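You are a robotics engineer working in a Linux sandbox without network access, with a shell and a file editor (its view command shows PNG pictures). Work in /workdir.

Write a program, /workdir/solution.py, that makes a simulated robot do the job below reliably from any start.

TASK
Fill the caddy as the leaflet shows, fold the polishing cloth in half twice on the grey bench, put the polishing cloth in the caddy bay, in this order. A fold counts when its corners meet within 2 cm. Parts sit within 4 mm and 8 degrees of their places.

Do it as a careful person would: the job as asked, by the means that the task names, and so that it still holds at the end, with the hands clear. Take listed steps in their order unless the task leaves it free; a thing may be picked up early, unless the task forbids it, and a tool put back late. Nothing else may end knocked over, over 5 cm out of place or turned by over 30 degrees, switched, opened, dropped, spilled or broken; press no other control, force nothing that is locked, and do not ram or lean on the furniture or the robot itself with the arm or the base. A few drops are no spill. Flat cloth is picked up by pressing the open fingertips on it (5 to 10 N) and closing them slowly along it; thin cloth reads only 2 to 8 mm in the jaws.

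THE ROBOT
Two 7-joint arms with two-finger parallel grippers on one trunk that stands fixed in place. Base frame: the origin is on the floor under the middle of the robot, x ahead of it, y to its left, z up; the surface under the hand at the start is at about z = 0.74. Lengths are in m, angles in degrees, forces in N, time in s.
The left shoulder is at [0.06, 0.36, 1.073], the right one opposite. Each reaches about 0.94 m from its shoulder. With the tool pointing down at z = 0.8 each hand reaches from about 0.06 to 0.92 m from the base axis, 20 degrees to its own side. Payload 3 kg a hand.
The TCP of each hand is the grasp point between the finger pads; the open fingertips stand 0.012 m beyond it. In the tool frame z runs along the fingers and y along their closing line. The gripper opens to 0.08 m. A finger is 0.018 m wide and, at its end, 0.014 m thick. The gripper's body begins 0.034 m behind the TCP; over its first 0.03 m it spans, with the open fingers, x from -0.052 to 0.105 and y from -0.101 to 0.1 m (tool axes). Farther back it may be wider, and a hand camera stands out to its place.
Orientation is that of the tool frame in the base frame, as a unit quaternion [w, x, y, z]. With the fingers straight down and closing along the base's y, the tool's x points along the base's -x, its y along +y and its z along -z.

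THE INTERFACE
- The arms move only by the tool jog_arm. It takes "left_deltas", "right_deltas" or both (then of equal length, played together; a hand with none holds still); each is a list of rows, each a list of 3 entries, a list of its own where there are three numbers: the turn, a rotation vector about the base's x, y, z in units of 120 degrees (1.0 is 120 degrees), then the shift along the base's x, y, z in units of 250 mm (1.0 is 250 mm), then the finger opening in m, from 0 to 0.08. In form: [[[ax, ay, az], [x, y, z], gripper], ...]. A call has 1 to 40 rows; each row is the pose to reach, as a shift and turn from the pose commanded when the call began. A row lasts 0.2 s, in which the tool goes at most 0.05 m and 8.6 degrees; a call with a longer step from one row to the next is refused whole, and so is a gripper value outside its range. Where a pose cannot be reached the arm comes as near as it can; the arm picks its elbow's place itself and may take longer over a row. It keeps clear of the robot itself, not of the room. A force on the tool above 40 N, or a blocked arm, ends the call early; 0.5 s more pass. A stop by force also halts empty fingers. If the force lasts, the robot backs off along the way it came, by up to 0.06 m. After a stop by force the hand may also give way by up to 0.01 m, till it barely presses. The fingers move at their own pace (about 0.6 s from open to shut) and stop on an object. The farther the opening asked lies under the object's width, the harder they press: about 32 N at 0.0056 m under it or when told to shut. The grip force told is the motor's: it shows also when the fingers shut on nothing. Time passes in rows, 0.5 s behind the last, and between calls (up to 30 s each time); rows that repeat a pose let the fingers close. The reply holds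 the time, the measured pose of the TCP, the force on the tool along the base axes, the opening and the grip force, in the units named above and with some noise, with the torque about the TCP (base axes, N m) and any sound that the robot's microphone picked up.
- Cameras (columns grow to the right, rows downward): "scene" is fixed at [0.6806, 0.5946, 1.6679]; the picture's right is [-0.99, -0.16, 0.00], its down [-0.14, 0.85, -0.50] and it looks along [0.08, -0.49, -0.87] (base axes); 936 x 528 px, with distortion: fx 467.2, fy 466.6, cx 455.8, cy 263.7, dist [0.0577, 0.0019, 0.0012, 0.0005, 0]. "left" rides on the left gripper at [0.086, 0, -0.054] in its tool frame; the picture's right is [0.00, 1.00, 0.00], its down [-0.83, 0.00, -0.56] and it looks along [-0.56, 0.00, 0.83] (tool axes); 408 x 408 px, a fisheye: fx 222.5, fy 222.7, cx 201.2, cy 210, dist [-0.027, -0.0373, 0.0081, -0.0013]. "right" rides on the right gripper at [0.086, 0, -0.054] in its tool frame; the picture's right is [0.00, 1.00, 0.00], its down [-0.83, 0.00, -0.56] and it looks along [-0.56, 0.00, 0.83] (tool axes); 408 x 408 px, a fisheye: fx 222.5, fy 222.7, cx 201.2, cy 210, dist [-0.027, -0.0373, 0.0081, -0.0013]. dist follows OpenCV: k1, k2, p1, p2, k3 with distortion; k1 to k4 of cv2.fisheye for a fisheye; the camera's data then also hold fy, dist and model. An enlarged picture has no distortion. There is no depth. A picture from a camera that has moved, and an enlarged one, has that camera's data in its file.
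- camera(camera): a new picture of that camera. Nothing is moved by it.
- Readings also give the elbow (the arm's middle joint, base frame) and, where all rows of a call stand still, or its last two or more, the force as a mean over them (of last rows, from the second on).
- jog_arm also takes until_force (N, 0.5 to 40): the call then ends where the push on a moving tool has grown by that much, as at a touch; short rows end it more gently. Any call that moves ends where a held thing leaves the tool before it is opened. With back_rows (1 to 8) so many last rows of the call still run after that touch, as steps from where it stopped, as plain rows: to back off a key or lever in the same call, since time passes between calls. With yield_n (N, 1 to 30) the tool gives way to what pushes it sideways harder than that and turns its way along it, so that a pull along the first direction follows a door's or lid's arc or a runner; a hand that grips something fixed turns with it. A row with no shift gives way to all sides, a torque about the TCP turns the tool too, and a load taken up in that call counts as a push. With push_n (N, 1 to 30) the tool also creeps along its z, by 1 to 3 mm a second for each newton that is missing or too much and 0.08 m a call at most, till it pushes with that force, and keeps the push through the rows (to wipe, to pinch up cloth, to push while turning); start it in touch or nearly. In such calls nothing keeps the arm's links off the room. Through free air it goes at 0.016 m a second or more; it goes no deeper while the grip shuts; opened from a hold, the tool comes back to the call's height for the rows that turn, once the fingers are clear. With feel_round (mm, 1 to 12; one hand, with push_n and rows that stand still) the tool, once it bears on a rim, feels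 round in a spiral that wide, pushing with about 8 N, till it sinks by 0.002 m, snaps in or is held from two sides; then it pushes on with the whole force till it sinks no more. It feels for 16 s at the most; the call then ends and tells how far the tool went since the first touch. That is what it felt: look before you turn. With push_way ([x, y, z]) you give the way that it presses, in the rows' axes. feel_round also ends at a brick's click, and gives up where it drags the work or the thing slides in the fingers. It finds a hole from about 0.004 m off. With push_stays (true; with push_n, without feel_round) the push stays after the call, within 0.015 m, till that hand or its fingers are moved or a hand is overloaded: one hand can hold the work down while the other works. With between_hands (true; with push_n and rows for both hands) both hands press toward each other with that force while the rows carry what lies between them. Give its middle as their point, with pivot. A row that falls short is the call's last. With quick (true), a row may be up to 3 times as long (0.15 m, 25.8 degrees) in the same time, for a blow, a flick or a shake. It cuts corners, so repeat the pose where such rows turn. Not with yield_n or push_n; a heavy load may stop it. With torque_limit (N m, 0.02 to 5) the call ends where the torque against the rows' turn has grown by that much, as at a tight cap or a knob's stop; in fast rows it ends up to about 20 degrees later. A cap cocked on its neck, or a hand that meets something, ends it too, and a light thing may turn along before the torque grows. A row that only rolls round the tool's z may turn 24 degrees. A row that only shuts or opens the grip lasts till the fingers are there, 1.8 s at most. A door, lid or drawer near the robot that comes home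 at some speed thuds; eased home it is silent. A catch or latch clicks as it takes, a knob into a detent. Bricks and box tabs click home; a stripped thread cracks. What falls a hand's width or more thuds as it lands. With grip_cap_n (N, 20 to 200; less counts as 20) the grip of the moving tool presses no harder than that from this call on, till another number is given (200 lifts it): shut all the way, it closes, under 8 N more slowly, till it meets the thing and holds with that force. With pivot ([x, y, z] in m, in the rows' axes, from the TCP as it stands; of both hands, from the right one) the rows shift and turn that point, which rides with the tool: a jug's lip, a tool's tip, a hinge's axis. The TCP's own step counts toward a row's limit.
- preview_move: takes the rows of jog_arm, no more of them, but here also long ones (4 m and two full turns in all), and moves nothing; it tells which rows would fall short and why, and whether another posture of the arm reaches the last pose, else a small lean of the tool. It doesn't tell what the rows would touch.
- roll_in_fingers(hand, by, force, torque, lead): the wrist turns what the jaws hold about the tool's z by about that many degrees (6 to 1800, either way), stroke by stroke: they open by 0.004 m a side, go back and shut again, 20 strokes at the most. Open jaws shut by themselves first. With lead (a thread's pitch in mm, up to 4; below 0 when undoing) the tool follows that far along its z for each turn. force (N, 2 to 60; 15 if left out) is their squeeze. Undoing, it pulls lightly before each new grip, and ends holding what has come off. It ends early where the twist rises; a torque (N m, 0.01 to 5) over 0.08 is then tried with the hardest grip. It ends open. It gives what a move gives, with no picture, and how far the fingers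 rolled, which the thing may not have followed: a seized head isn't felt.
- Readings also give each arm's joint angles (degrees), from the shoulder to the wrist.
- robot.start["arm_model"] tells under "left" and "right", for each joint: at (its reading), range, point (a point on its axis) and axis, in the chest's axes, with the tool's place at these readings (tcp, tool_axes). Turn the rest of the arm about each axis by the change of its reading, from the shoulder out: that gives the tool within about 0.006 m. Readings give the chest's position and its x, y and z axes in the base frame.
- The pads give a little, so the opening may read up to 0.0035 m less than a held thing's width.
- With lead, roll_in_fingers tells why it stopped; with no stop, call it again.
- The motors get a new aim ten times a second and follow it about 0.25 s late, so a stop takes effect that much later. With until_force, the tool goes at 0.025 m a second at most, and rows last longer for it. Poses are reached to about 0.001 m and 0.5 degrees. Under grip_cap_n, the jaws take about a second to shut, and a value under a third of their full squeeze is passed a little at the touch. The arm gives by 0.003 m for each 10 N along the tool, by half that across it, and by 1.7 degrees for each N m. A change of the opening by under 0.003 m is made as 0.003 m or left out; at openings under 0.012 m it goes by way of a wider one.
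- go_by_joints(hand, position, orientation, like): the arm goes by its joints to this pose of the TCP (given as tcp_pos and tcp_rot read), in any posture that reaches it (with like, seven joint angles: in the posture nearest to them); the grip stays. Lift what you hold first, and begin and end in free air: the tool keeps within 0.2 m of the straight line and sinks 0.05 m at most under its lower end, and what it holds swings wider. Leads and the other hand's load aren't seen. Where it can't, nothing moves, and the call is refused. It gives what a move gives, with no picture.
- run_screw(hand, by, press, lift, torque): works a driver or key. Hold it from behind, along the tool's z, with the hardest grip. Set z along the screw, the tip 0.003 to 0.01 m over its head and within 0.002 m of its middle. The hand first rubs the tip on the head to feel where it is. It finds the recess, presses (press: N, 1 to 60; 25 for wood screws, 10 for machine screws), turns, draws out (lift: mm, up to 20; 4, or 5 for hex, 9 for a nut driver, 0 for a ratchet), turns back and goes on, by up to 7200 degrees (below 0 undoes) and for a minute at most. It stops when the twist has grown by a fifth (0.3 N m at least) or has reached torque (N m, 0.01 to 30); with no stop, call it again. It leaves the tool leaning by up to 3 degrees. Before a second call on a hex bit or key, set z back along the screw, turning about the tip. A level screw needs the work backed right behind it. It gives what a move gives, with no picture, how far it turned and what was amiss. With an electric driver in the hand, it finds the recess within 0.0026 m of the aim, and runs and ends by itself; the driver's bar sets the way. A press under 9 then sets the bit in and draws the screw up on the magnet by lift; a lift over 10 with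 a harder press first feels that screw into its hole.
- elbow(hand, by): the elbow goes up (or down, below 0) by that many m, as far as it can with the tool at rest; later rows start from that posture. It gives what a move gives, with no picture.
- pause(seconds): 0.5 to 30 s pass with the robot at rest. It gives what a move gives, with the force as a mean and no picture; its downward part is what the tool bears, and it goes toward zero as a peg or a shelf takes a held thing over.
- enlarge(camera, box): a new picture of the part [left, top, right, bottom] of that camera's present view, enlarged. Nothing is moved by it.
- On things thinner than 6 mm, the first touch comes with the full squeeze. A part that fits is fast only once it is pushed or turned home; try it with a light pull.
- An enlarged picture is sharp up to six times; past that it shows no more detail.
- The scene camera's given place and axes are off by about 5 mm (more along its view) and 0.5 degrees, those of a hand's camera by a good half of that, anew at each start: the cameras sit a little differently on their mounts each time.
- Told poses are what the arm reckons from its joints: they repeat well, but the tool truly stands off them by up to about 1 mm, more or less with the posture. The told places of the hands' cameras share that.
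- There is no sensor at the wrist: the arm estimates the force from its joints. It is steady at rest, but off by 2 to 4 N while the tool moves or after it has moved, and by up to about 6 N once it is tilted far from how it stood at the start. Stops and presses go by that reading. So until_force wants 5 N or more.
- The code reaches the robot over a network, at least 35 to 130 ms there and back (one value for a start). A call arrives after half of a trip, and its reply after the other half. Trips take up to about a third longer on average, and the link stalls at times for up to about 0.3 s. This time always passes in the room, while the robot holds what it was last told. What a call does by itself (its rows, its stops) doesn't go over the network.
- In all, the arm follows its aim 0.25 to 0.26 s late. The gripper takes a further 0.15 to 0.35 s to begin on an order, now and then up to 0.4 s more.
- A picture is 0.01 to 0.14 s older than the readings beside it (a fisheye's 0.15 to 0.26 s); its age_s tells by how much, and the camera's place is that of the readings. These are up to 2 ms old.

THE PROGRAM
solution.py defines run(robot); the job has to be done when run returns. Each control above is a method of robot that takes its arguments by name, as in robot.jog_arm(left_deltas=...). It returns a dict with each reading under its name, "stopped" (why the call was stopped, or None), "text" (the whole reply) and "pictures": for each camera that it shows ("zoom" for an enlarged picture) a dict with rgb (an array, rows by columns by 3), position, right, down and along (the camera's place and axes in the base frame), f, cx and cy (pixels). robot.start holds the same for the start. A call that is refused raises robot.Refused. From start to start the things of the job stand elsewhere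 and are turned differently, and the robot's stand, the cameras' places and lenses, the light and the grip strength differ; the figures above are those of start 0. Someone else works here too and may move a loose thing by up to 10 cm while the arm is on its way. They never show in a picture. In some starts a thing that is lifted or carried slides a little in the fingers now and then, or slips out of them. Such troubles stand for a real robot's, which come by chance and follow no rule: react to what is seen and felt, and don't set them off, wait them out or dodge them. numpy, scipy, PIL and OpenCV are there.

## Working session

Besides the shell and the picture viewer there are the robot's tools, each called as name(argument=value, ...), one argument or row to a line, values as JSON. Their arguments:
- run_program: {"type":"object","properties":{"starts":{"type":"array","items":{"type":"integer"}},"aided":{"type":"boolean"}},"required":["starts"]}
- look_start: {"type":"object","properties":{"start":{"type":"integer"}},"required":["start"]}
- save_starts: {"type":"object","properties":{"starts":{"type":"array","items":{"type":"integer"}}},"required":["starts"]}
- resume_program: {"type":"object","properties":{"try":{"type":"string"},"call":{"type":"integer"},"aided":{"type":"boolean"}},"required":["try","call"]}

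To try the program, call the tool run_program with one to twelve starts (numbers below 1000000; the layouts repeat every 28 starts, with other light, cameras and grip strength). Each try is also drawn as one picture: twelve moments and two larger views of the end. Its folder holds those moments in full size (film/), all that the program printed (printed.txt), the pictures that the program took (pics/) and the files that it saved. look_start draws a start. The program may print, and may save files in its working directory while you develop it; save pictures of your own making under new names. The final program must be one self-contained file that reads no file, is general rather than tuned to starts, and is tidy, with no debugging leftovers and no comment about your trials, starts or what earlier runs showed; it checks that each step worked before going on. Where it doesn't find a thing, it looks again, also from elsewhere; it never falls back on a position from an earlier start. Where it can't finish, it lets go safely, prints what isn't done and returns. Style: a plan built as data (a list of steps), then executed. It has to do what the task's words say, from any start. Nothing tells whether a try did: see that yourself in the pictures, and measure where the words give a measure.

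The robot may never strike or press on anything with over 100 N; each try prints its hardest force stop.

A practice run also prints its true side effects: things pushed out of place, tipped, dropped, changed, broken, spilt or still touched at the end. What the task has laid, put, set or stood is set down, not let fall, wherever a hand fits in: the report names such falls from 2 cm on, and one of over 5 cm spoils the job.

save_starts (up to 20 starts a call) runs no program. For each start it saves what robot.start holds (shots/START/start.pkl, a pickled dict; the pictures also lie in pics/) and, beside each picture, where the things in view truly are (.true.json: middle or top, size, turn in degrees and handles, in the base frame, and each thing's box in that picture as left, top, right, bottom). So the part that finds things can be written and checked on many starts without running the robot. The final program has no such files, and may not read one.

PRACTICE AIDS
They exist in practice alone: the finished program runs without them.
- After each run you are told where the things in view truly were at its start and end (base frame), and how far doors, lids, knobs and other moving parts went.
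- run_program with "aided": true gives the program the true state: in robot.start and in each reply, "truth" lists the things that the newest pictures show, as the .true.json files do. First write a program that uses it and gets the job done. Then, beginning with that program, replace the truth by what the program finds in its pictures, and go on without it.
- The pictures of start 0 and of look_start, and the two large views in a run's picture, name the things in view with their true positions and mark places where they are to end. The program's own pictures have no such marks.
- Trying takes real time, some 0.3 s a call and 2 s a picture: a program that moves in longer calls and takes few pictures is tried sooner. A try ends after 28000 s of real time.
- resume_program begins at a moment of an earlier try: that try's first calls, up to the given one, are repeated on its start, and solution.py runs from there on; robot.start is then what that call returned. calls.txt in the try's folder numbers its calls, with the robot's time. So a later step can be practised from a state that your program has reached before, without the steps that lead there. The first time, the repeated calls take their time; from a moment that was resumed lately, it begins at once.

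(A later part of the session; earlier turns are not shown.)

```bash
cd /workdir; ls; ls src dev; wc -l src/*; cat src/a_base.py src/b_see.py
```

```text
dev
out
pics
runs
shots
solution.py
src
src_046
src_051
src_054
src_055
src_056
start0
dev:
L.sh
cl.py
cl.sh
cs.sh
dbg.py
e1.py
e10.py
e11.py
e12.py
e13.py
e14.py
e15.py
e16.py
e17.py
e18.py
e19.py
e2.py
e20.py
e21.py
e22.py
e23.py
e24.py
e25.py
e26.py
e27.py
e28.py
e29.py
e3.py
e30.py
e31.py
e32.py
e33.py
e34.py
e4.py
e5.py
e6.py
e7.py
e8.py
e9.py
ed.py
il.sh
kin.py
last.sh
lib.py
logs.py
mk.sh
orth.py
pics.py
pt.py
q.py
s1.py
s2.py
sheet.py
sum.sh
t1.py
t10.py
t2.py
t3.py
t4.py
t5.py
t6.py
t7.py
t8.py
t9.py
tab.py
tile.py
util.py
v1.py
v2.py
whole.sh

src:
a_base.py
b_see.py
c_cloth.py
d_rig.py
e_parts.py
f_fold.py
g_plan.py
  234 src/a_base.py
  337 src/b_see.py
   99 src/c_cloth.py
  142 src/d_rig.py
  371 src/e_parts.py
  478 src/f_fold.py
   65 src/g_plan.py
 1726 total
"""Fill the care caddy, fold the polishing cloth in half twice and lay it in the caddy's bay.

Lengths are in metres and angles in degrees, in the robot's base frame.
"""
from collections import Counter
from contextlib import suppress
from dataclasses import dataclass, replace
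from functools import partial
from itertools import product
from typing import Callable

import cv2
import numpy as np
from scipy import ndimage
from scipy.optimize import least_squares
from scipy.spatial.transform import Rotation

HANDS = ("left", "right")
SIDE = {"left": 1, "right": -1}
SHOULDER = {hand: np.array([0.06, 0.36 * SIDE[hand], 1.073]) for hand in HANDS}
FINGERS_DOWN = np.diag([-1.0, 1.0, -1.0])
CAMERA_IN_TOOL = np.array([0.086, 0.0, -0.054])
FULL_STRETCH = 0.70
UP = np.array([0.0, 0.0, 1.0])
# Points on the underside of the hand's body and its camera, and on the end of a finger, in the tool frame.
HAND_BODY = np.array([[x, y, -0.034] for x in (-0.03, 0, 0.03) for y in np.linspace(-0.1, 0.1, 11)]
                     + [[x, y, -0.034] for x in (-0.052, 0.065, 0.085, 0.105) for y in (-0.022, 0, 0.022)])
FINGER_END = np.array([[x, y, 0.012] for x in np.linspace(-0.009, 0.009, 4) for y in np.linspace(0, 0.014, 4)])

BENCH = 0.74
CLEAR_HEIGHT = BENCH + 0.135
CADDY_TOP = BENCH + 0.024
CADDY_FLOOR = BENCH + 0.004
CADDY_SIZE = np.array([0.2, 0.256])
SOCKET_ROW = 0.098
BAY_OFFSET = -0.028
BAY_SIDE = 0.192
CLOTH_SIDE = 0.29
CLOTH_HUE = (23, 14)
TOUCH = BENCH + 0.014


@dataclass(frozen=True)
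class Part:
    """A round part and the socket that the leaflet shows it in."""
    name: str
    hue: tuple            # middle and half width of its colour
    bands: tuple          # from the foot up: top height, radius, whether it has that colour
    grip_height: float
    socket: float         # place along the row of sockets
    socket_radius: float

    @property
    def radius(self):
        return self.bands[0][1]

    @property
    def height(self):
        return self.bands[-1][0]

    @property
    def colour_middle(self):
        tops, _, coloured = np.transpose(self.bands)
        spans = np.diff(tops, prepend=0)
        return np.average(tops - spans / 2, weights=spans * coloured)


SPRAY = Part("pocket spray", (208, 22), ((0.026, 0.016, True), (0.059, 0.016, False), (0.067, 0.016, True),
                                         (0.074, 0.012, True), (0.085, 0.0095, False), (0.098, 0.0065, False)),
             0.066, -0.0655, 0.017)
SWABS = Part("swab tube", (130, 30), ((0.026, 0.0105, False), (0.072, 0.0105, True)), 0.066, 0.0045, 0.0115)
BRUSH = Part("dusting brush", (358, 11), ((0.047, 0.012, True), (0.062, 0.0115, False), (0.083, 0.013, False)),
             0.054, 0.0685, 0.0135)
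PARTS = (SPRAY, SWABS, BRUSH)


class Setback(Exception):
    """An attempt went wrong; the step looks again and has another go."""


class Undone(Setback):
    """The cloth is not as the step needs it or should have left it, and has to be spread out again."""


class Unfinished(Exception):
    """A step cannot be completed."""


# ---------------------------------------------------------------- geometry

def length(v):
    return np.linalg.norm(v, axis=-1)


def unit(v):
    return np.asarray(v, float) / max(length(v), 1e-9)


def heading(angle):
    return np.stack([np.cos(np.radians(angle)), np.sin(np.radians(angle))], -1)


def angle_of(v):
    return np.degrees(np.arctan2(v[1], v[0]))


def wrap(angle):
    return (angle + 180) % 360 - 180


def at(xy, z):
    xy = np.asarray(xy, float)[..., :2]
    return np.concatenate([xy, np.full(xy.shape[:-1] + (1,), float(z))], -1)


def ring(centre, radius):
    return centre + radius * at(heading(np.arange(0, 360, 45)), 0)


def cast(eye, points, z):
    """Where the lines of sight from eye through the points meet the level z."""
    rays = points - eye
    return (eye + rays * (z - eye[2]) / rays[..., 2:])[..., :2]


def lean_matrix(lean):
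    return Rotation.from_rotvec([lean[1], -lean[0], 0], degrees=True).as_matrix()


class Pose:
    """A hand: TCP, yaw (0: camera toward the robot), lean (the way the fingers point) and opening."""

    def __init__(self, p, yaw=0.0, lean=(0, 0), grip=0.08):
        self.p, self.yaw, self.lean, self.grip = np.array(p, float), float(yaw), np.array(lean, float), float(grip)

    @classmethod
    def from_axes(cls, p, axes, near_yaw, grip):
        lean = unit(axes[:2, 2]) * np.degrees(np.arccos(np.clip(-axes[2, 2], -1, 1)))
        yaw = angle_of((lean_matrix(lean).T @ axes @ FINGERS_DOWN)[:, 0])
        return cls(p, near_yaw + wrap(yaw - near_yaw), lean, grip)

    @classmethod
    def pitched(cls, p, yaw, pitch, grip=0.08):
        """Leaning about the closing line; a positive pitch points the fingers away from the camera's side."""
        return cls(p, yaw, heading(yaw) * pitch, grip)

    @property
    def axes(self):
        return lean_matrix(self.lean) @ Rotation.from_euler("z", self.yaw, degrees=True).as_matrix() @ FINGERS_DOWN

    @property
    def underside(self):
        """The points of the hand that are the first to meet what lies under it."""
        finger = FINGER_END + [0, self.grip / 2, 0]
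        return self.p + np.vstack([HAND_BODY, finger, finger * [1, -1, 1]]) @ self.axes.T

    def but(self, **changes):
        return Pose(**{**vars(self), **changes})

    def tipped(self, lean):
        return Pose.from_axes(self.p, lean_matrix(lean) @ self.axes, self.yaw, self.grip)

    def shifted(self, shift):
        return self.but(p=self.p + shift)

    def up(self, rise):
        return self.shifted([0, 0, rise])

    def level(self, z):
        return self.but(p=at(self.p, z))

    def turn_to(self, other):
        return abs(other.yaw - self.yaw) + length(other.lean - self.lean)

    def toward(self, goal, share):
        return Pose(self.p + (goal.p - self.p) * share, self.yaw + (goal.yaw - self.yaw) * share,
                    self.lean + (goal.lean - self.lean) * share, goal.grip)


def other_hand(hand):
    return HANDS[hand == "left"]


def azimuth(hand, xy):
    return angle_of(np.asarray(xy)[:2] - SHOULDER[hand][:2])


def reaches(hand, pose):
    along = pose.axes[:, 2]
    span = SHOULDER[hand] - (pose.p - 0.207 * along)
    stretch = length(span - 0.088 * unit(span - along * (span @ along)))
    twist = SIDE[hand] * (pose.yaw - azimuth(hand, pose.p))
    return stretch <= FULL_STRETCH and -200 <= twist <= 110


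def wrist_yaw(hand, xy, yaw):
    """The same yaw, give or take full turns, as near to the middle of the wrist's range as it can be."""
    middle = azimuth(hand, xy) - 45 * SIDE[hand]
    return middle + wrap(yaw - middle)


def least_pitch(hand, points, yaw):
    """The smallest pitch with which the hand reaches all points, or None."""
    for pitch in sorted(range(-20, 36), key=abs):
        if all(reaches(hand, Pose.pitched(p, yaw, pitch)) for p in points):
            return pitch
    return None


def within_reach(hand, pose):
    """The pose, leaning outward as far as the arm needs."""
    outward = heading(azimuth(hand, pose.p))
    leaning = [pose.but(lean=pose.lean + outward * extra) for extra in range(0, 61, 2)]
    return next((option for option in leaning if reaches(hand, option)), pose)


def over_bench(hand, pose):
    """The pose within reach, raised so far that the leaning hand's body clears the bench."""
    pose = within_reach(hand, pose)
    body = np.array([[x, y, -0.034] for x in (-0.052, 0.105) for y in (-0.101, 0.101)])
    return pose.up(max(0, BENCH + 0.006 - (pose.p + body @ pose.axes.T)[:, 2].min()))


def viewpoint(hand, target, distance, yaw=0.0, pitch=0.0, grip=0.08):
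    """A pose whose camera has the target a little above the middle of its picture, clear of the fingers."""
    for extra in range(0, 41, 4):
        pose = Pose.pitched([0, 0, 0], yaw, pitch + extra, grip)
        sight = pose.axes @ unit([-0.36, 0, 0.93])
        pose = pose.but(p=np.asarray(target) - sight * distance - pose.axes @ CAMERA_IN_TOOL)
        if reaches(hand, pose):
            break
    return pose


# ---------------------------------------------------------------- pictures

class Picture:
    """A hand camera's picture, corrected by the measured error of the camera's mount."""

    def __init__(self, data, tool, mount):
        self.data, self.tool = data, tool
        self.eye = data["position"] + tool @ mount[:3]
        turn = Rotation.from_rotvec(tool @ mount[3:]).as_matrix()
        self.axes = np.array([data["right"], data["down"], data["along"]]) @ turn.T

    def pixels(self, points):
        local = (points - self.eye) @ self.axes.T
        across = np.maximum(length(local[..., :2]), 1e-9)
        off_axis = np.minimum(np.arctan2(across, local[..., 2]), 1.3)
        if self.data.get("model") == "fisheye":
            radius = off_axis * np.polyval([*self.data["dist"][::-1], 1], off_axis ** 2)
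        else:
            radius = np.tan(off_axis)
        focal = [self.data["f"], self.data.get("fy", self.data["f"])]
        return local[..., :2] * (radius / across)[..., None] * focal + [self.data["cx"], self.data["cy"]]

    def shows(self, points):
        """Whether the points lie in the picture, on the side that the fingers leave free."""
        uv = self.pixels(points)
        inside = (uv > 1).all(-1) & (uv < np.array(self.data["rgb"].shape[1::-1]) - 2).all(-1)
        ray = (points - self.eye) @ self.tool
        ray = ray / length(ray)[..., None]
        return inside & (ray @ [-0.56, 0, 0.83] > 0.56) & (-ray[..., 0] < 1.05 * ray[..., 2])


class Map:
    """A picture redrawn on a level plane, with rows along x and columns along y."""

    def __init__(self, picture, middle, half, z, cell):
        self.eye, self.z, self.cell = picture.eye, z, cell
        self.low = np.asarray(middle, float)[:2] - half
        counts = np.round(2 * np.ones(2) * half / cell).astype(int) + 1
        self.xy = self.low + cell * np.moveaxis(np.indices(counts), 0, -1)
        points = at(self.xy, z)
        uv = picture.pixels(points).astype(np.float32)
        self.rgb = cv2.remap(picture.data["rgb"].astype(np.float32), uv[..., 0], uv[..., 1], cv2.INTER_LINEAR)
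        self.seen = picture.shows(points)
        self.light = np.log(self.rgb.mean(-1) + 6)

    def index(self, xy):
        return (xy - self.low) / self.cell

    def sample(self, layer, xy):
        return ndimage.map_coordinates(layer, np.moveaxis(self.index(xy), -1, 0), order=1, mode="nearest")

    def filled(self, outline):
        """A mask of the convex shape with this outline."""
        mask = np.zeros(self.seen.shape, np.uint8)
        hull = cv2.convexHull(np.round(16 * self.index(outline)[:, ::-1]).astype(np.int32))
        return cv2.fillConvexPoly(mask, hull, 1, shift=4).astype(bool)

    def coloured(self, hue, saturation=0.28, darkest=0.1):
        """A mask of the cells with this hue, once the colour cast of the grey bench is taken out."""
        lit = self.rgb[(self.rgb.min(-1) > 25) & (self.rgb.min(-1) > 0.65 * self.rgb.max(-1))]
        grey = np.median(lit, 0) if len(lit) > 50 else np.ones(3)
        hsv = cv2.cvtColor((self.rgb * grey.mean() / grey / 255).astype(np.float32), cv2.COLOR_RGB2HSV)
        return (abs(wrap(hsv[..., 0] - hue[0])) < hue[1]) & (hsv[..., 1] > saturation) & (hsv[..., 2] > darkest)

    @property
    def cloth(self):
        """A mask of the cloth's orange, which turns yellow where the picture is too bright."""
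        return self.coloured(CLOTH_HUE, 0.45, 0.04) | self.coloured((35, 20), 0.3) & (self.rgb[..., 0] > 240)


def blobs(mask):
    """The mask's connected parts, largest first."""
    labels, count = ndimage.label(mask)
    sizes = np.bincount(labels.ravel())[1:]
    return [labels == label + 1 for label in np.argsort(-sizes)[:min(count, 4)]]


def peak(values):
    """The place of the largest value, between the samples."""
    top = int(np.clip(np.argmax(values), 1, len(values) - 2))
    before, here, after = values[top - 1:top + 2]
    return top + np.clip(0.5 * (before - after) / min(before - 2 * here + after, -1e-9), -0.5, 0.5)


# ---------------------------------------------------------------- the bench's edge

def woodenness(view):
    return np.log(view.rgb[..., :2].mean(-1) + 6) - np.log(view.rgb[..., 2] + 6)


def find_front(picture):
    """The x of the bench's front edge, where a wooden rim runs between the floor and the grey top."""
    view = Map(picture, (0.45, picture.eye[1]), (0.3, 0.16), BENCH, 0.001)
    cloth = ndimage.binary_dilation(ndimage.binary_opening(view.cloth, iterations=4), iterations=16)
    wood = np.ma.median(np.ma.array(woodenness(view), mask=cloth | ~view.seen), 1)
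    rim = ndimage.gaussian_filter1d(wood.filled(0), 1.5)
    rim = rim - np.maximum(np.roll(rim, 8), np.roll(rim, -8))
    rim[~ndimage.binary_erosion((view.seen & ~cloth).mean(1) > 0.5, iterations=10)] = 0
    return view.low[0] + view.cell * (peak(rim) + 2) if rim.max() > 0.06 else None


def trace_front(picture, front, window):
    """Points on the border between the wooden rim and the grey top."""
    view = Map(picture, (front, picture.eye[1]), (window, 0.3), BENCH, 0.0004)
    fall = -ndimage.gaussian_filter1d(woodenness(view), 2, axis=0, order=1)
    points = []
    for first in range(0, fall.shape[1] - 40, 40):
        strip = np.s_[:, first:first + 40]
        if view.seen[strip].all():
            points.append([view.low[0] + view.cell * peak(fall[strip].mean(1)), view.xy[strip][..., 1].mean(), BENCH])
    return np.array(points).reshape(-1, 3)


def fit_mount(pictures, front):
    """The error of the camera's mount with which all pictures show the edge in one place, and that place."""
    def misfit(guess):
        errors = [guess[1:] / np.repeat([0.003, 0.005], 3)]
        for picture, points in zip(pictures, traces):
            eye = picture.eye + picture.tool @ guess[1:4]
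            rays = (points - picture.eye) @ Rotation.from_rotvec(picture.tool @ guess[4:]).as_matrix().T
            errors.append((cast(eye, eye + rays, BENCH)[:, 0] - guess[0]) / 0.001)
        return np.concatenate(errors)

    traces = [trace_front(picture, front, 0.03) for picture in pictures]
    fit = least_squares(misfit, np.r_[front, np.zeros(6)], loss="cauchy", x_scale=0.003)
    if min(map(len, traces)) < 3 or np.percentile(abs(fit.fun), 75) > 1.5:
        raise Setback("the views of the bench's edge do not agree")
    return fit.x[1:], fit.x[0]


# ---------------------------------------------------------------- the caddy

@dataclass(frozen=True)
class Caddy:
    centre: np.ndarray
    yaw: float

    def point(self, along, across):
        return self.centre + heading(self.yaw) * along + heading(self.yaw + 90) * across

    def socket(self, part):
        return self.point(part.socket, SOCKET_ROW)

    @property
    def bay(self):
        return self.point(0, BAY_OFFSET)

    def outside(self, xy):
        """How far the points lie outside the outer rim; below zero within it."""
        return (abs((xy - self.centre) @ heading([self.yaw, self.yaw + 90]).T) - CADDY_SIZE / 2).max(-1)

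    def outside_bay(self, xy):
        return abs((xy - self.bay) @ heading([self.yaw, self.yaw + 90]).T).max(-1) - BAY_SIDE / 2

    def gap(self, points):
        """How far the points are from the walls and the block with the sockets."""
        xy = points[..., :2]
        return np.max([self.outside(xy), -self.outside_bay(xy), points[..., 2] - CADDY_TOP], 0)

    def border(self, grow=0.0):
        """Points all round the outer rim, or that far outside it."""
        half = CADDY_SIZE / 2 + grow
        run = np.linspace(-0.9, 0.9, 16)[:, None] * CADDY_SIZE / 2
        return np.array([self.point(*(np.where(np.arange(2) == axis, sign * half, spot)))
                         for axis in (0, 1) for sign in (-1, 1) for spot in run])


def rim_contrast(view, layer, centres, radius, angles=np.arange(0, 360, 10), width=0.001):
    """For each centre, by how much the layer rises outward across the circle, angle by angle."""
    outward = heading(angles)
    rim = np.asarray(centres)[..., None, :]
    return view.sample(layer, rim + outward * (radius + width)) - view.sample(layer, rim + outward * (radius - width))


def grid_around(centre, span, step):
    offsets = np.arange(-span, span + step / 2, step)
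    return centre + np.stack(np.meshgrid(offsets, offsets), -1).reshape(-1, 2)


def best_place(score, guess, span, step):
    """The best place within span of the guess, and its score: first on a coarse grid, then on a fine one."""
    for reach, pitch in ((span, step), (step, step / 5)):
        places = grid_around(guess, reach, pitch)
        scores = score(places)
        guess = places[np.argmax(scores)]
    return guess, scores.max()


def spot_caddy(picture, front):
    """A dark rectangle of the caddy's size on the bench, roughly placed and either way round."""
    view = Map(picture, (front + 0.3, 0.28), (0.3, 0.5), CADDY_TOP - 0.008, 0.004)
    weight = view.seen.astype(np.float32)
    radius = 44
    cells = (np.moveaxis(np.indices((2 * radius + 1,) * 2), 0, -1) - radius) * view.cell
    best, caddy = 0.3, None
    for yaw in range(0, 180, 3):
        outside = (abs(cells @ heading([yaw, yaw + 90]).T) - CADDY_SIZE / 2).max(-1)
        means = []
        for band in ((outside > 0.002) & (outside < 0.016), (outside > -0.016) & (outside < -0.002)):
            kernel = (band / band.sum()).astype(np.float32)
            share = cv2.filter2D(weight, -1, kernel, borderType=cv2.BORDER_CONSTANT)
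            total = cv2.filter2D(view.light * weight, -1, kernel, borderType=cv2.BORDER_CONSTANT)
            means.append(np.where(share > 0.7, total / np.maximum(share, 0.1), np.nan))
        score = np.nan_to_num(means[0] - means[1])
        if score.max() > best:
            best, caddy = score.max(), Caddy(view.xy.reshape(-1, 2)[np.argmax(score)], yaw)
    return caddy


def find_caddy(picture, front, earlier=None):
    """The caddy by its outline; which way round it stands shows in its empty sockets, or is known from earlier."""
    rough = spot_caddy(picture, front)
    if rough is None or picture.shows(at(rough.border(), CADDY_TOP)).mean() < 0.9:
        return None
    view = Map(picture, rough.centre, 0.21, CADDY_TOP, 0.001)
    options = []
    for yaw in rough.yaw + np.arange(-5, 5.1, 0.5):
        inner, outer = (Caddy(rough.centre, yaw).border(grow) for grow in (-0.002, 0.002))
        wall_shows = ((outer - inner) * (view.eye[:2] - outer)).sum(-1, keepdims=True) > 0
        inner, outer = (np.where(wall_shows, cast(view.eye, at(xy, BENCH), CADDY_TOP), xy) for xy in (inner, outer))

        def contrast(shifts):
            steps = view.sample(view.light, shifts[:, None] + outer) - view.sample(view.light, shifts[:, None] + inner)
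            return np.tanh(2 * steps).mean(-1)

        shift, score = best_place(contrast, np.zeros(2), 0.014, 0.002)
        options.append((score, rough.centre + shift, yaw))
    score, centre, yaw = max(options, key=lambda option: option[0])
    if score < 0.3:
        return None

    def likelihood(caddy):
        if earlier:
            return heading(caddy.yaw) @ heading(earlier.yaw)
        return sum(rim_contrast(view, view.light, grid_around(caddy.socket(part), 0.002, 0.001), part.socket_radius,
                                width=0.002).clip(-0.25, 0.25).mean(-1) for part in PARTS).max()

    return max((Caddy(centre, wrap(yaw + turn)) for turn in (0, 180)), key=likelihood)


def find_socket(picture, part, guess):
    """The middle of the part's socket near the guess, from the side of its rim that the part leaves in view."""
    view = Map(picture, guess, 0.035, CADDY_TOP, 0.00025)
    light = ndimage.gaussian_filter(view.light, 1.5)
    facing = angle_of(picture.eye[:2] - guess) + np.arange(-115, 116, 5)
    centre, score = best_place(lambda centres: rim_contrast(view, light, centres, part.socket_radius, facing, 0.0006)
                               .clip(-0.2, 0.2).mean(-1), guess, 0.008, 0.0005)
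    return centre if score > 0.07 else None


# ---------------------------------------------------------------- the parts

@dataclass(frozen=True)
class Sighting:
    foot: np.ndarray
    axis: np.ndarray
    sunk: float = 0.0    # the height to which a socket hides it

    @property
    def upright(self):
        return bool(self.axis[2] > 0.9)

    def point(self, height):
        return self.foot + self.axis * height


def silhouette(view, part, sighting):
    """Masks of where the part would show, and of its colour there."""
    first = unit(np.cross(sighting.axis, [0.3, 0.5, 0.8]))
    circle = heading(np.arange(0, 360, 20)) @ np.array([first, np.cross(sighting.axis, first)])
    bands = zip([sighting.sunk] + [band[0] for band in part.bands], part.bands)
    eye_height = (view.eye - sighting.foot) @ sighting.axis
    whole, colour = np.zeros((2, *view.seen.shape), bool)
    for bottom, (top, radius, coloured) in sorted(bands, key=lambda b: -abs((b[0] + b[1][0]) / 2 - eye_height)):
        rings = [sighting.point(height) + circle * radius for height in (bottom, top)]
        band = view.filled(cast(view.eye, np.vstack(rings), view.z))
        whole[band], colour[band] = True, coloured
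    return whole, colour


def colour_mask(view, part):
    return ndimage.binary_closing(ndimage.binary_opening(view.coloured(part.hue)), iterations=3)


def match_part(view, mask, edges, part, sighting):
    """Slides the sighting onto the mask; gives its merit, how well the colours overlap, and the new sighting."""
    whole, colour = silhouette(view, part, sighting)
    for _ in range(3):
        if not colour.any():
            break
        sighting = replace(sighting, foot=sighting.foot + at(view.xy[mask].mean(0) - view.xy[colour].mean(0), 0))
        whole, colour = silhouette(view, part, sighting)
    overlap = (colour & mask).sum() / (colour | mask).sum()
    plain_outline = whole & ~ndimage.binary_erosion(whole) & ~ndimage.binary_dilation(colour, iterations=4)
    return overlap + 0.2 * edges[plain_outline].sum() / (plain_outline.sum() + 1) + 0.06 * sighting.upright, overlap, sighting


def find_part(picture, part, front, floor=BENCH, may_stand=True):
    """The part, standing or lying, by the shape of its bands; None if the picture doesn't show it."""
    z = floor + 0.03
    wide = Map(picture, (front + 0.22, 0.05), (0.3, 0.68), z, 0.002)
    for blob in blobs(ndimage.binary_dilation(wide.coloured(part.hue), iterations=12)):
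        middle = wide.xy[blob].mean(0)
        view = Map(picture, middle, 0.1, z, 0.001)
        mask = colour_mask(view, part)
        if mask.sum() < 150:
            continue
        edges = ndimage.maximum_filter(np.minimum(ndimage.gaussian_gradient_magnitude(view.light, 1.2) / 0.04, 1), 3)
        guesses = [Sighting(at(middle, floor), UP)] * may_stand + [
            Sighting(at(middle - way * 0.04, floor + part.radius), at(way, 0)) for way in heading(np.arange(0, 360, 6))]
        _, overlap, sighting = max((match_part(view, mask, edges, part, guess) for guess in guesses), key=lambda m: m[0])
        if overlap > 0.6 and front < sighting.foot[0] < front + 0.5:
            return sighting
    return None


def find_foot(picture, part, guess):
    """The middle of a held part's foot near the guess, from the half of its rim that faces the camera."""
    view = Map(picture, guess, 0.04, guess[2], 0.00025)
    light = ndimage.gaussian_filter(np.log(view.rgb.max(-1) + 6), 1.5)
    facing = angle_of(picture.eye - guess) + np.arange(-75, 76, 5)
    centre, score = best_place(lambda centres: -rim_contrast(view, light, centres, part.radius, facing, 0.0006)
                               .clip(-0.5, 0.5).mean(-1), guess[:2], 0.014, 0.0005)
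    return at(centre, guess[2]) if score > 0.2 else None


def socket_miss(picture, part, socket):
    """How far the part's colour shows from where it would if the part stood in the socket."""
    view = Map(picture, socket, 0.1, CADDY_TOP, 0.001)
    seated = Sighting(at(socket, CADDY_FLOOR), UP, CADDY_TOP - CADDY_FLOOR)
    mask = colour_mask(view, part)
    if mask.sum() < 150:
        return np.inf
    _, overlap, sighting = match_part(view, mask, np.zeros(mask.shape), part, seated)
    return length(sighting.foot - seated.foot) if overlap > 0.4 else np.inf
```

```bash
cd /workdir; cat src/c_cloth.py src/d_rig.py src/g_plan.py
```

```text
# ---------------------------------------------------------------- the cloth

@dataclass(frozen=True)
class Corner:
    """A bend of the cloth's outline."""
    tip: np.ndarray
    edges: np.ndarray     # the ways along the outline from the tip: counter-clockwise, then clockwise
    chords: np.ndarray    # how far the outline gets in these ways within 0.13 m, as a share of that
    flaw: float           # about 1 or less for a square, sharp and smooth corner


class Cloth:
    """The cloth as one picture shows it: its outline, counter-clockwise and a millimetre a step."""

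    def __init__(self, view, mask):
        self.view, self.mask = view, mask
        self.whole = view.seen[ndimage.binary_dilation(mask, iterations=3)].all() and not (
            mask[[0, -1]].any() or mask[:, [0, -1]].any())
        self.area = mask.sum() * view.cell ** 2
        self.centre = view.xy[mask].mean(0)
        border = max(cv2.findContours(mask.astype(np.uint8), cv2.RETR_EXTERNAL, cv2.CHAIN_APPROX_NONE)[0], key=len)
        border = ndimage.gaussian_filter1d(view.low + view.cell * border[:, 0, ::-1], 1.5, axis=0, mode="wrap")
        run = np.r_[0, np.cumsum(length(np.diff(border, axis=0)))]
        self.outline = np.stack([np.interp(np.arange(0, run[-1], 0.001), run, values) for values in border.T], -1)
        self.yaw = cv2.minAreaRect((1000 * self.outline).astype(np.float32))[2]
        smooth = ndimage.gaussian_filter(view.light, 1.5)
        self.relief = np.hypot(*np.gradient(smooth)) * ndimage.binary_erosion(mask, iterations=6)

    def corner(self, index):
        """The corner that the straight runs on both sides of this point of the outline make."""
        runs = [self.outline.take(index + sign * np.arange(6, 32), 0, mode="wrap") for sign in (1, -1)]
        edges = np.array([unit(np.polyfit(np.arange(len(run)), run, 1)[0]) for run in runs])
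        middles = [run.mean(0) for run in runs]
        along = np.linalg.lstsq((edges * [[1], [-1]]).T, middles[1] - middles[0], rcond=None)[0]
        tip = middles[0] + along[0] * edges[0]
        angle = (angle_of(edges[1]) - angle_of(edges[0])) % 360
        crooked = max(np.std(run @ [-edge[1], edge[0]]) for run, edge in zip(runs, edges))
        blunt = length(self.outline - tip).min()
        relief = self.relief[length(self.view.xy - tip) < 0.04]
        flaw = length([(angle - 90) / 20, crooked / 0.001, blunt / 0.005, relief.max(initial=0) / 0.05])
        chords = (self.outline.take([index + 130, index - 130], 0, mode="wrap") - self.outline[index]) / 0.13
        return Corner(tip if blunt < 0.008 else self.outline[index], edges, chords, flaw)

    def corners(self):
        """All sharp outward bends of the outline, those most like a true corner first."""
        ahead, behind = (np.roll(self.outline, shift, 0) - self.outline for shift in (-16, 16))
        bend = 180 - (angle_of(behind.T) - angle_of(ahead.T)) % 360
        tops = np.flatnonzero((bend > 45) & (bend == ndimage.maximum_filter1d(bend, 25, mode="wrap")))
        found = [self.corner(index) for index in tops if self.view.sample(self.view.seen * 1.0, self.outline[[index]]) > 0.5]
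        return sorted(found, key=lambda corner: corner.flaw)

    def facing(self, way):
        """The heading of the side of the cloth's box that is nearest to this one."""
        return way + (self.yaw - way + 45) % 90 - 45

    def quad(self, way=0.0):
        """The four outermost corners, seen along the way: near left, near right, far right, far left."""
        return [self.corner(np.argmax(self.outline @ heading(self.facing(way) + turn))) for turn in (135, 225, 315, 45)]

    def tips(self, way=0.0):
        return np.array([corner.tip for corner in self.quad(way)])

    def sides(self, way=0.0):
        """The lengths of the near, right, far and left side."""
        tips = self.tips(way)
        return length(tips - np.roll(tips, -1, 0))

    @property
    def is_flat(self):
        excess = self.sides() - CLOTH_SIDE
        return (self.area > 0.95 * CLOTH_SIDE ** 2 and -0.014 < excess.min() and excess.max() < 0.022
                and max(corner.flaw for corner in self.quad()) < 2.5)

    @property
    def skew(self):
        """By how much the diagonal from the near left corner is the longer one."""
        tips = self.tips()
        return length(tips[0] - tips[2]) - length(tips[1] - tips[3])


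def cloth_mask(view, front):
    """Where the cloth shows; its pale sheen counts too, except by the wooden rim."""
    mask = view.cloth | view.coloured(CLOTH_HUE, 0.26) & (view.xy[..., 0] > front + 0.006)
    return ndimage.binary_closing(ndimage.binary_opening(mask & view.seen), iterations=2)


def find_cloth(picture, middle, front):
    view = Map(picture, middle, 0.32, BENCH + 0.002, 0.001)
    found = blobs(ndimage.binary_fill_holes(cloth_mask(view, front)))
    return Cloth(view, found[0]) if found and found[0].sum() > 2000 else None


def lies_as_before(picture, cloth, spot, span, front):
    """Whether the picture shows the cloth around this spot where it was seen earlier."""
    view = Map(picture, spot, span, cloth.view.z, 0.001)
    changed = cloth_mask(view, front) != (cloth.view.sample(cloth.mask * 1.0, view.xy) > 0.5)
    return ndimage.binary_erosion(changed & view.seen & (view.xy[..., 0] > front), iterations=6).sum() < 60


# ---------------------------------------------------------------- the arms

class Rig:
    """The two arms and their cameras, driven by poses in the base frame."""

    def __init__(self, robot):
        self.robot, self.reading = robot, robot.start
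        self.mount = {hand: np.zeros(6) for hand in HANDS}
        self.aim = {hand: Pose([0, 0, 0]) for hand in HANDS}
        self.aim = {hand: self.measured(hand) for hand in HANDS}

    def measured(self, hand):
        axes = Rotation.from_quat(np.roll(self.reading[hand + "_tcp_rot"], -1)).as_matrix()
        return Pose.from_axes(self.reading[hand + "_tcp_pos"], axes, self.aim[hand].yaw, self.aim[hand].grip)

    def width(self, hand):
        return self.reading[hand + "_grip_width"]

    def rows(self, paths, step, turn):
        """The paths cut into rows that are short enough, the hands in step."""
        rows, now = {hand: [] for hand in paths}, self.aim
        for leg in range(max(map(len, paths.values()))):
            goal = {hand: path[min(leg, len(path) - 1)] for hand, path in paths.items()}
            count = 1 + int(max(max(length(goal[h].p - now[h].p) / step, now[h].turn_to(goal[h]) / turn) for h in paths))
            for hand in paths:
                rows[hand] += [now[hand].toward(goal[hand], (i + 1) / count) for i in range(count)]
            now = goal
        return rows

    def deltas(self, rows):
        def row(start, pose):
            turn = Rotation.from_matrix(pose.axes @ start.axes.T).as_rotvec(degrees=True)
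            return [(turn / 120).tolist(), ((pose.p - start.p) / 0.25).tolist(), pose.grip]
        return {hand + "_deltas": [row(self.aim[hand], pose) for pose in poses] for hand, poses in rows.items()}

    def travel(self, paths, step=0.04, turn=8.0, rest=0, **options):
        """Takes each hand through its poses, then stays for some rows; gives the reason if it was stopped early."""
        paths = {hand: path if isinstance(path, list) else [path] for hand, path in paths.items()}
        paths = {hand: path + path[-1:] * rest for hand, path in paths.items()}
        while all(paths.values()):
            rows = self.rows(paths, step, turn)
            count = min(next((i for i, pose in enumerate(poses) if i == 40 or self.aim[hand].turn_to(pose) > 150),
                             len(poses)) for hand, poses in rows.items())
            self.reading = self.robot.jog_arm(**self.deltas({h: rows[h][:count] for h in rows}), **options)
            for hand in rows:
                self.aim[hand] = rows[hand][count - 1]
                there = self.measured(hand)
                astray = length(there.p - self.aim[hand].p) > 0.003 or there.turn_to(self.aim[hand]) > 2
                if self.reading["stopped"] or astray or "push_n" in options:
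                    self.aim[hand] = there
            if self.reading["stopped"]:
                return self.reading["stopped"]
            paths = {hand: poses[count:] for hand, poses in rows.items()}
        return None

    def move(self, paths, **options):
        """Like travel, where a stop means that something went wrong."""
        stopped = self.travel(paths, **options)
        if stopped:
            raise Setback(stopped)

    def feel(self, hand, goal, force=6):
        """Goes slowly toward the goal; true if the hand or its load touched something on the way."""
        stopped = self.travel({hand: goal}, step=0.005, until_force=force)
        if stopped and "as much as was asked" not in stopped:
            raise Setback(stopped)
        return bool(stopped)

    def swing(self, hand, pose, flipped=False):
        """Takes the hand to the pose by its joints: elbow up, or elbow out with the wrist flipped to point outward."""
        side, turn = SIDE[hand], azimuth(hand, pose.p)
        twist = side * (pose.yaw - turn)
        like = ([-side * turn - 28, 30, 25, 140, -132, 35, twist + 120] if flipped
                else [-side * turn, 20, 0, 110, 0, 50, twist])
        try:
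            self.reading = self.robot.go_by_joints(hand=hand, position=pose.p.tolist(), like=like, orientation=np.roll(
                Rotation.from_matrix(pose.axes).as_quat(), 1).tolist())
        except self.robot.Refused:
            return False
        self.aim[hand] = pose.but(grip=self.aim[hand].grip)
        self.aim[hand] = self.measured(hand)
        return not self.reading["stopped"]

    def glide(self, poses, clear, rest):
        """Takes the hands to their poses by a way that keeps each TCP at the clear height or above it."""
        low = [hand for hand in poses if self.aim[hand].p[2] < clear - 0.005]
        if low:
            self.move({hand: self.aim[hand].level(clear) for hand in low})
        high = {hand: within_reach(hand, pose.level(max(pose.p[2], clear))) for hand, pose in poses.items()}
        for legs in range(1 + int(max(self.aim[hand].turn_to(high[hand]) for hand in poses) / 70), 0, -1):
            for hand in poses:
                _, _, upper_arm, _, forearm, *_ = self.reading[hand + "_joint angles"]
                if abs(forearm) > 100 or abs(upper_arm) > 40 and length((self.aim[hand].p - SHOULDER[hand])[:2]) > 0.45:
                    self.swing(hand, self.aim[hand])
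            if legs > 1:
                self.move({hand: self.aim[hand].toward(high[hand], 1 / legs) for hand in poses})
        self.move({hand: [high[hand], pose] for hand, pose in poses.items()}, rest=rest)
        for hand in poses:
            self.tuck_elbow(hand)

    def tuck_elbow(self, hand):
        """Raises an elbow that stands out to the side, where a wall may be."""
        if SIDE[hand] * self.reading[hand + "_elbow"][1] > max(0.385, SIDE[hand] * self.aim[hand].p[1] + 0.03):
            with suppress(self.robot.Refused):
                self.reading = self.robot.elbow(hand=hand, by=0.05)

    def park(self, *hands):
        poses = {hand: Pose([0.52, 0.33 * SIDE[hand], 1.0]) for hand in hands}
        away = {hand: pose for hand, pose in poses.items() if length(self.aim[hand].p - pose.p) > 0.01}
        if away:
            self.glide(away, CLEAR_HEIGHT, 0)

    def go(self, poses, clear=CLEAR_HEIGHT):
        """Like glide, once an empty hand that would be in the way is parked."""
        for idle in set(HANDS) - set(poses):
            way = np.linspace(self.aim[other_hand(idle)].p, poses[other_hand(idle)].p, 6)[1:]
            if self.aim[idle].grip > 0 and (SIDE[idle] * (self.aim[idle].p - way))[:, 1].min() < 0.3:
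                self.park(idle)
        self.glide(poses, clear, 2)

    def press(self, hands, force, rows):
        """Lets the hands sink until they bear on what lies under them with that force."""
        self.move({hand: self.aim[hand] for hand in hands}, rest=rows - 1, push_n=force)

    def grip(self, hand, opening, **options):
        self.travel({hand: self.aim[hand].but(grip=opening)}, **options)

    def look(self, hand, around=None):
        """A picture from the hand; enlarged so as to hold the given points, if any."""
        pose, lens = self.measured(hand), self.robot.start["pictures"][hand]
        if around is None:
            return Picture(self.robot.camera(camera=hand)["pictures"][hand], pose.axes, self.mount[hand])
        axes = np.array([[0, 1, 0], [-0.827, 0, -0.562], [-0.562, 0, 0.827]]) @ pose.axes.T
        place = dict(zip(("right", "down", "along"), axes), position=pose.p + pose.axes @ CAMERA_IN_TOOL)
        uv = Picture({**lens, **place}, pose.axes, self.mount[hand]).pixels(np.asarray(around))
        size = np.array(lens["rgb"].shape[1::-1])
        half = np.clip(np.ptp(uv, axis=0).max() / 2 + 6, 35, 155)
        middle = np.clip((uv.min(0) + uv.max(0)) / 2, half, size - half)
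        box = [int(edge) for edge in (*(middle - half), *(middle + half))]
        return Picture(self.robot.enlarge(camera=hand, box=box)["pictures"]["zoom"], pose.axes, self.mount[hand])


# ---------------------------------------------------------------- the plan

ATTEMPTS = 10
FRESH_STARTS = 3


@dataclass(frozen=True)
class Step:
    task: str
    act: Callable         # does the step, and checks that it worked
    let_go: Callable      # frees the hands safely after a setback
    restart: bool = False  # whether the work goes on from here when a later step finds the cloth undone


def make_plan(rig):
    bench = Bench(rig)
    filler, handler = Filler(rig, bench), Handler(rig, bench)
    spreader, folder = Spreader(handler), Folder(handler)
    return [
        Step("measure the bench's edge and the hand cameras", bench.measure, partial(rig.park, *HANDS)),
        *(Step(f"stand the {part.name} in its socket", partial(filler.seat, part), partial(filler.put_down, part))
          for part in PARTS),
        Step("spread the cloth out", spreader.spread, handler.put_down, restart=True),
        Step("fold the cloth in half", folder.fold_once, handler.put_down),
        Step("fold the cloth in half again", folder.fold_again, handler.put_down),
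        Step("press the fold flat", folder.crease, handler.put_down),
        Step("lay the cloth in the bay", folder.stow, handler.put_down),
        Step("see that the cloth lies within the bay", folder.settle, handler.put_down),
        Step("press its corners flat", folder.smooth, handler.put_down),
    ]


def execute(plan, refused):
    """Works through the plan; gives the steps that are not done."""
    index, setbacks, fresh_starts = 0, Counter(), 0
    while index < len(plan):
        step = plan[index]
        try:
            step.act()
            print("Done:", step.task)
            index += 1
        except (Setback, Unfinished, refused) as trouble:
            print(f"Trouble ({step.task}): {trouble}")
            for _ in range(ATTEMPTS):
                with suppress(Setback, refused):
                    step.let_go()
                    break
            setbacks[index] += 1
            if isinstance(trouble, Undone) and not step.restart:
                index = next(i for i, earlier in enumerate(plan) if earlier.restart)
                setbacks, fresh_starts = Counter(), fresh_starts + 1
            if isinstance(trouble, Unfinished) or setbacks[index] >= ATTEMPTS or fresh_starts > FRESH_STARTS:
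                break
    return plan[index:]


def run(robot):
    rig = Rig(robot)
    left_over = execute(make_plan(rig), robot.Refused)
    with suppress(Setback, robot.Refused):
        rig.park(*(hand for hand in HANDS if rig.aim[hand].grip > 0))
    for step in left_over:
        print("Not done:", step.task)
    if not left_over:
        print("The job is done.")
```

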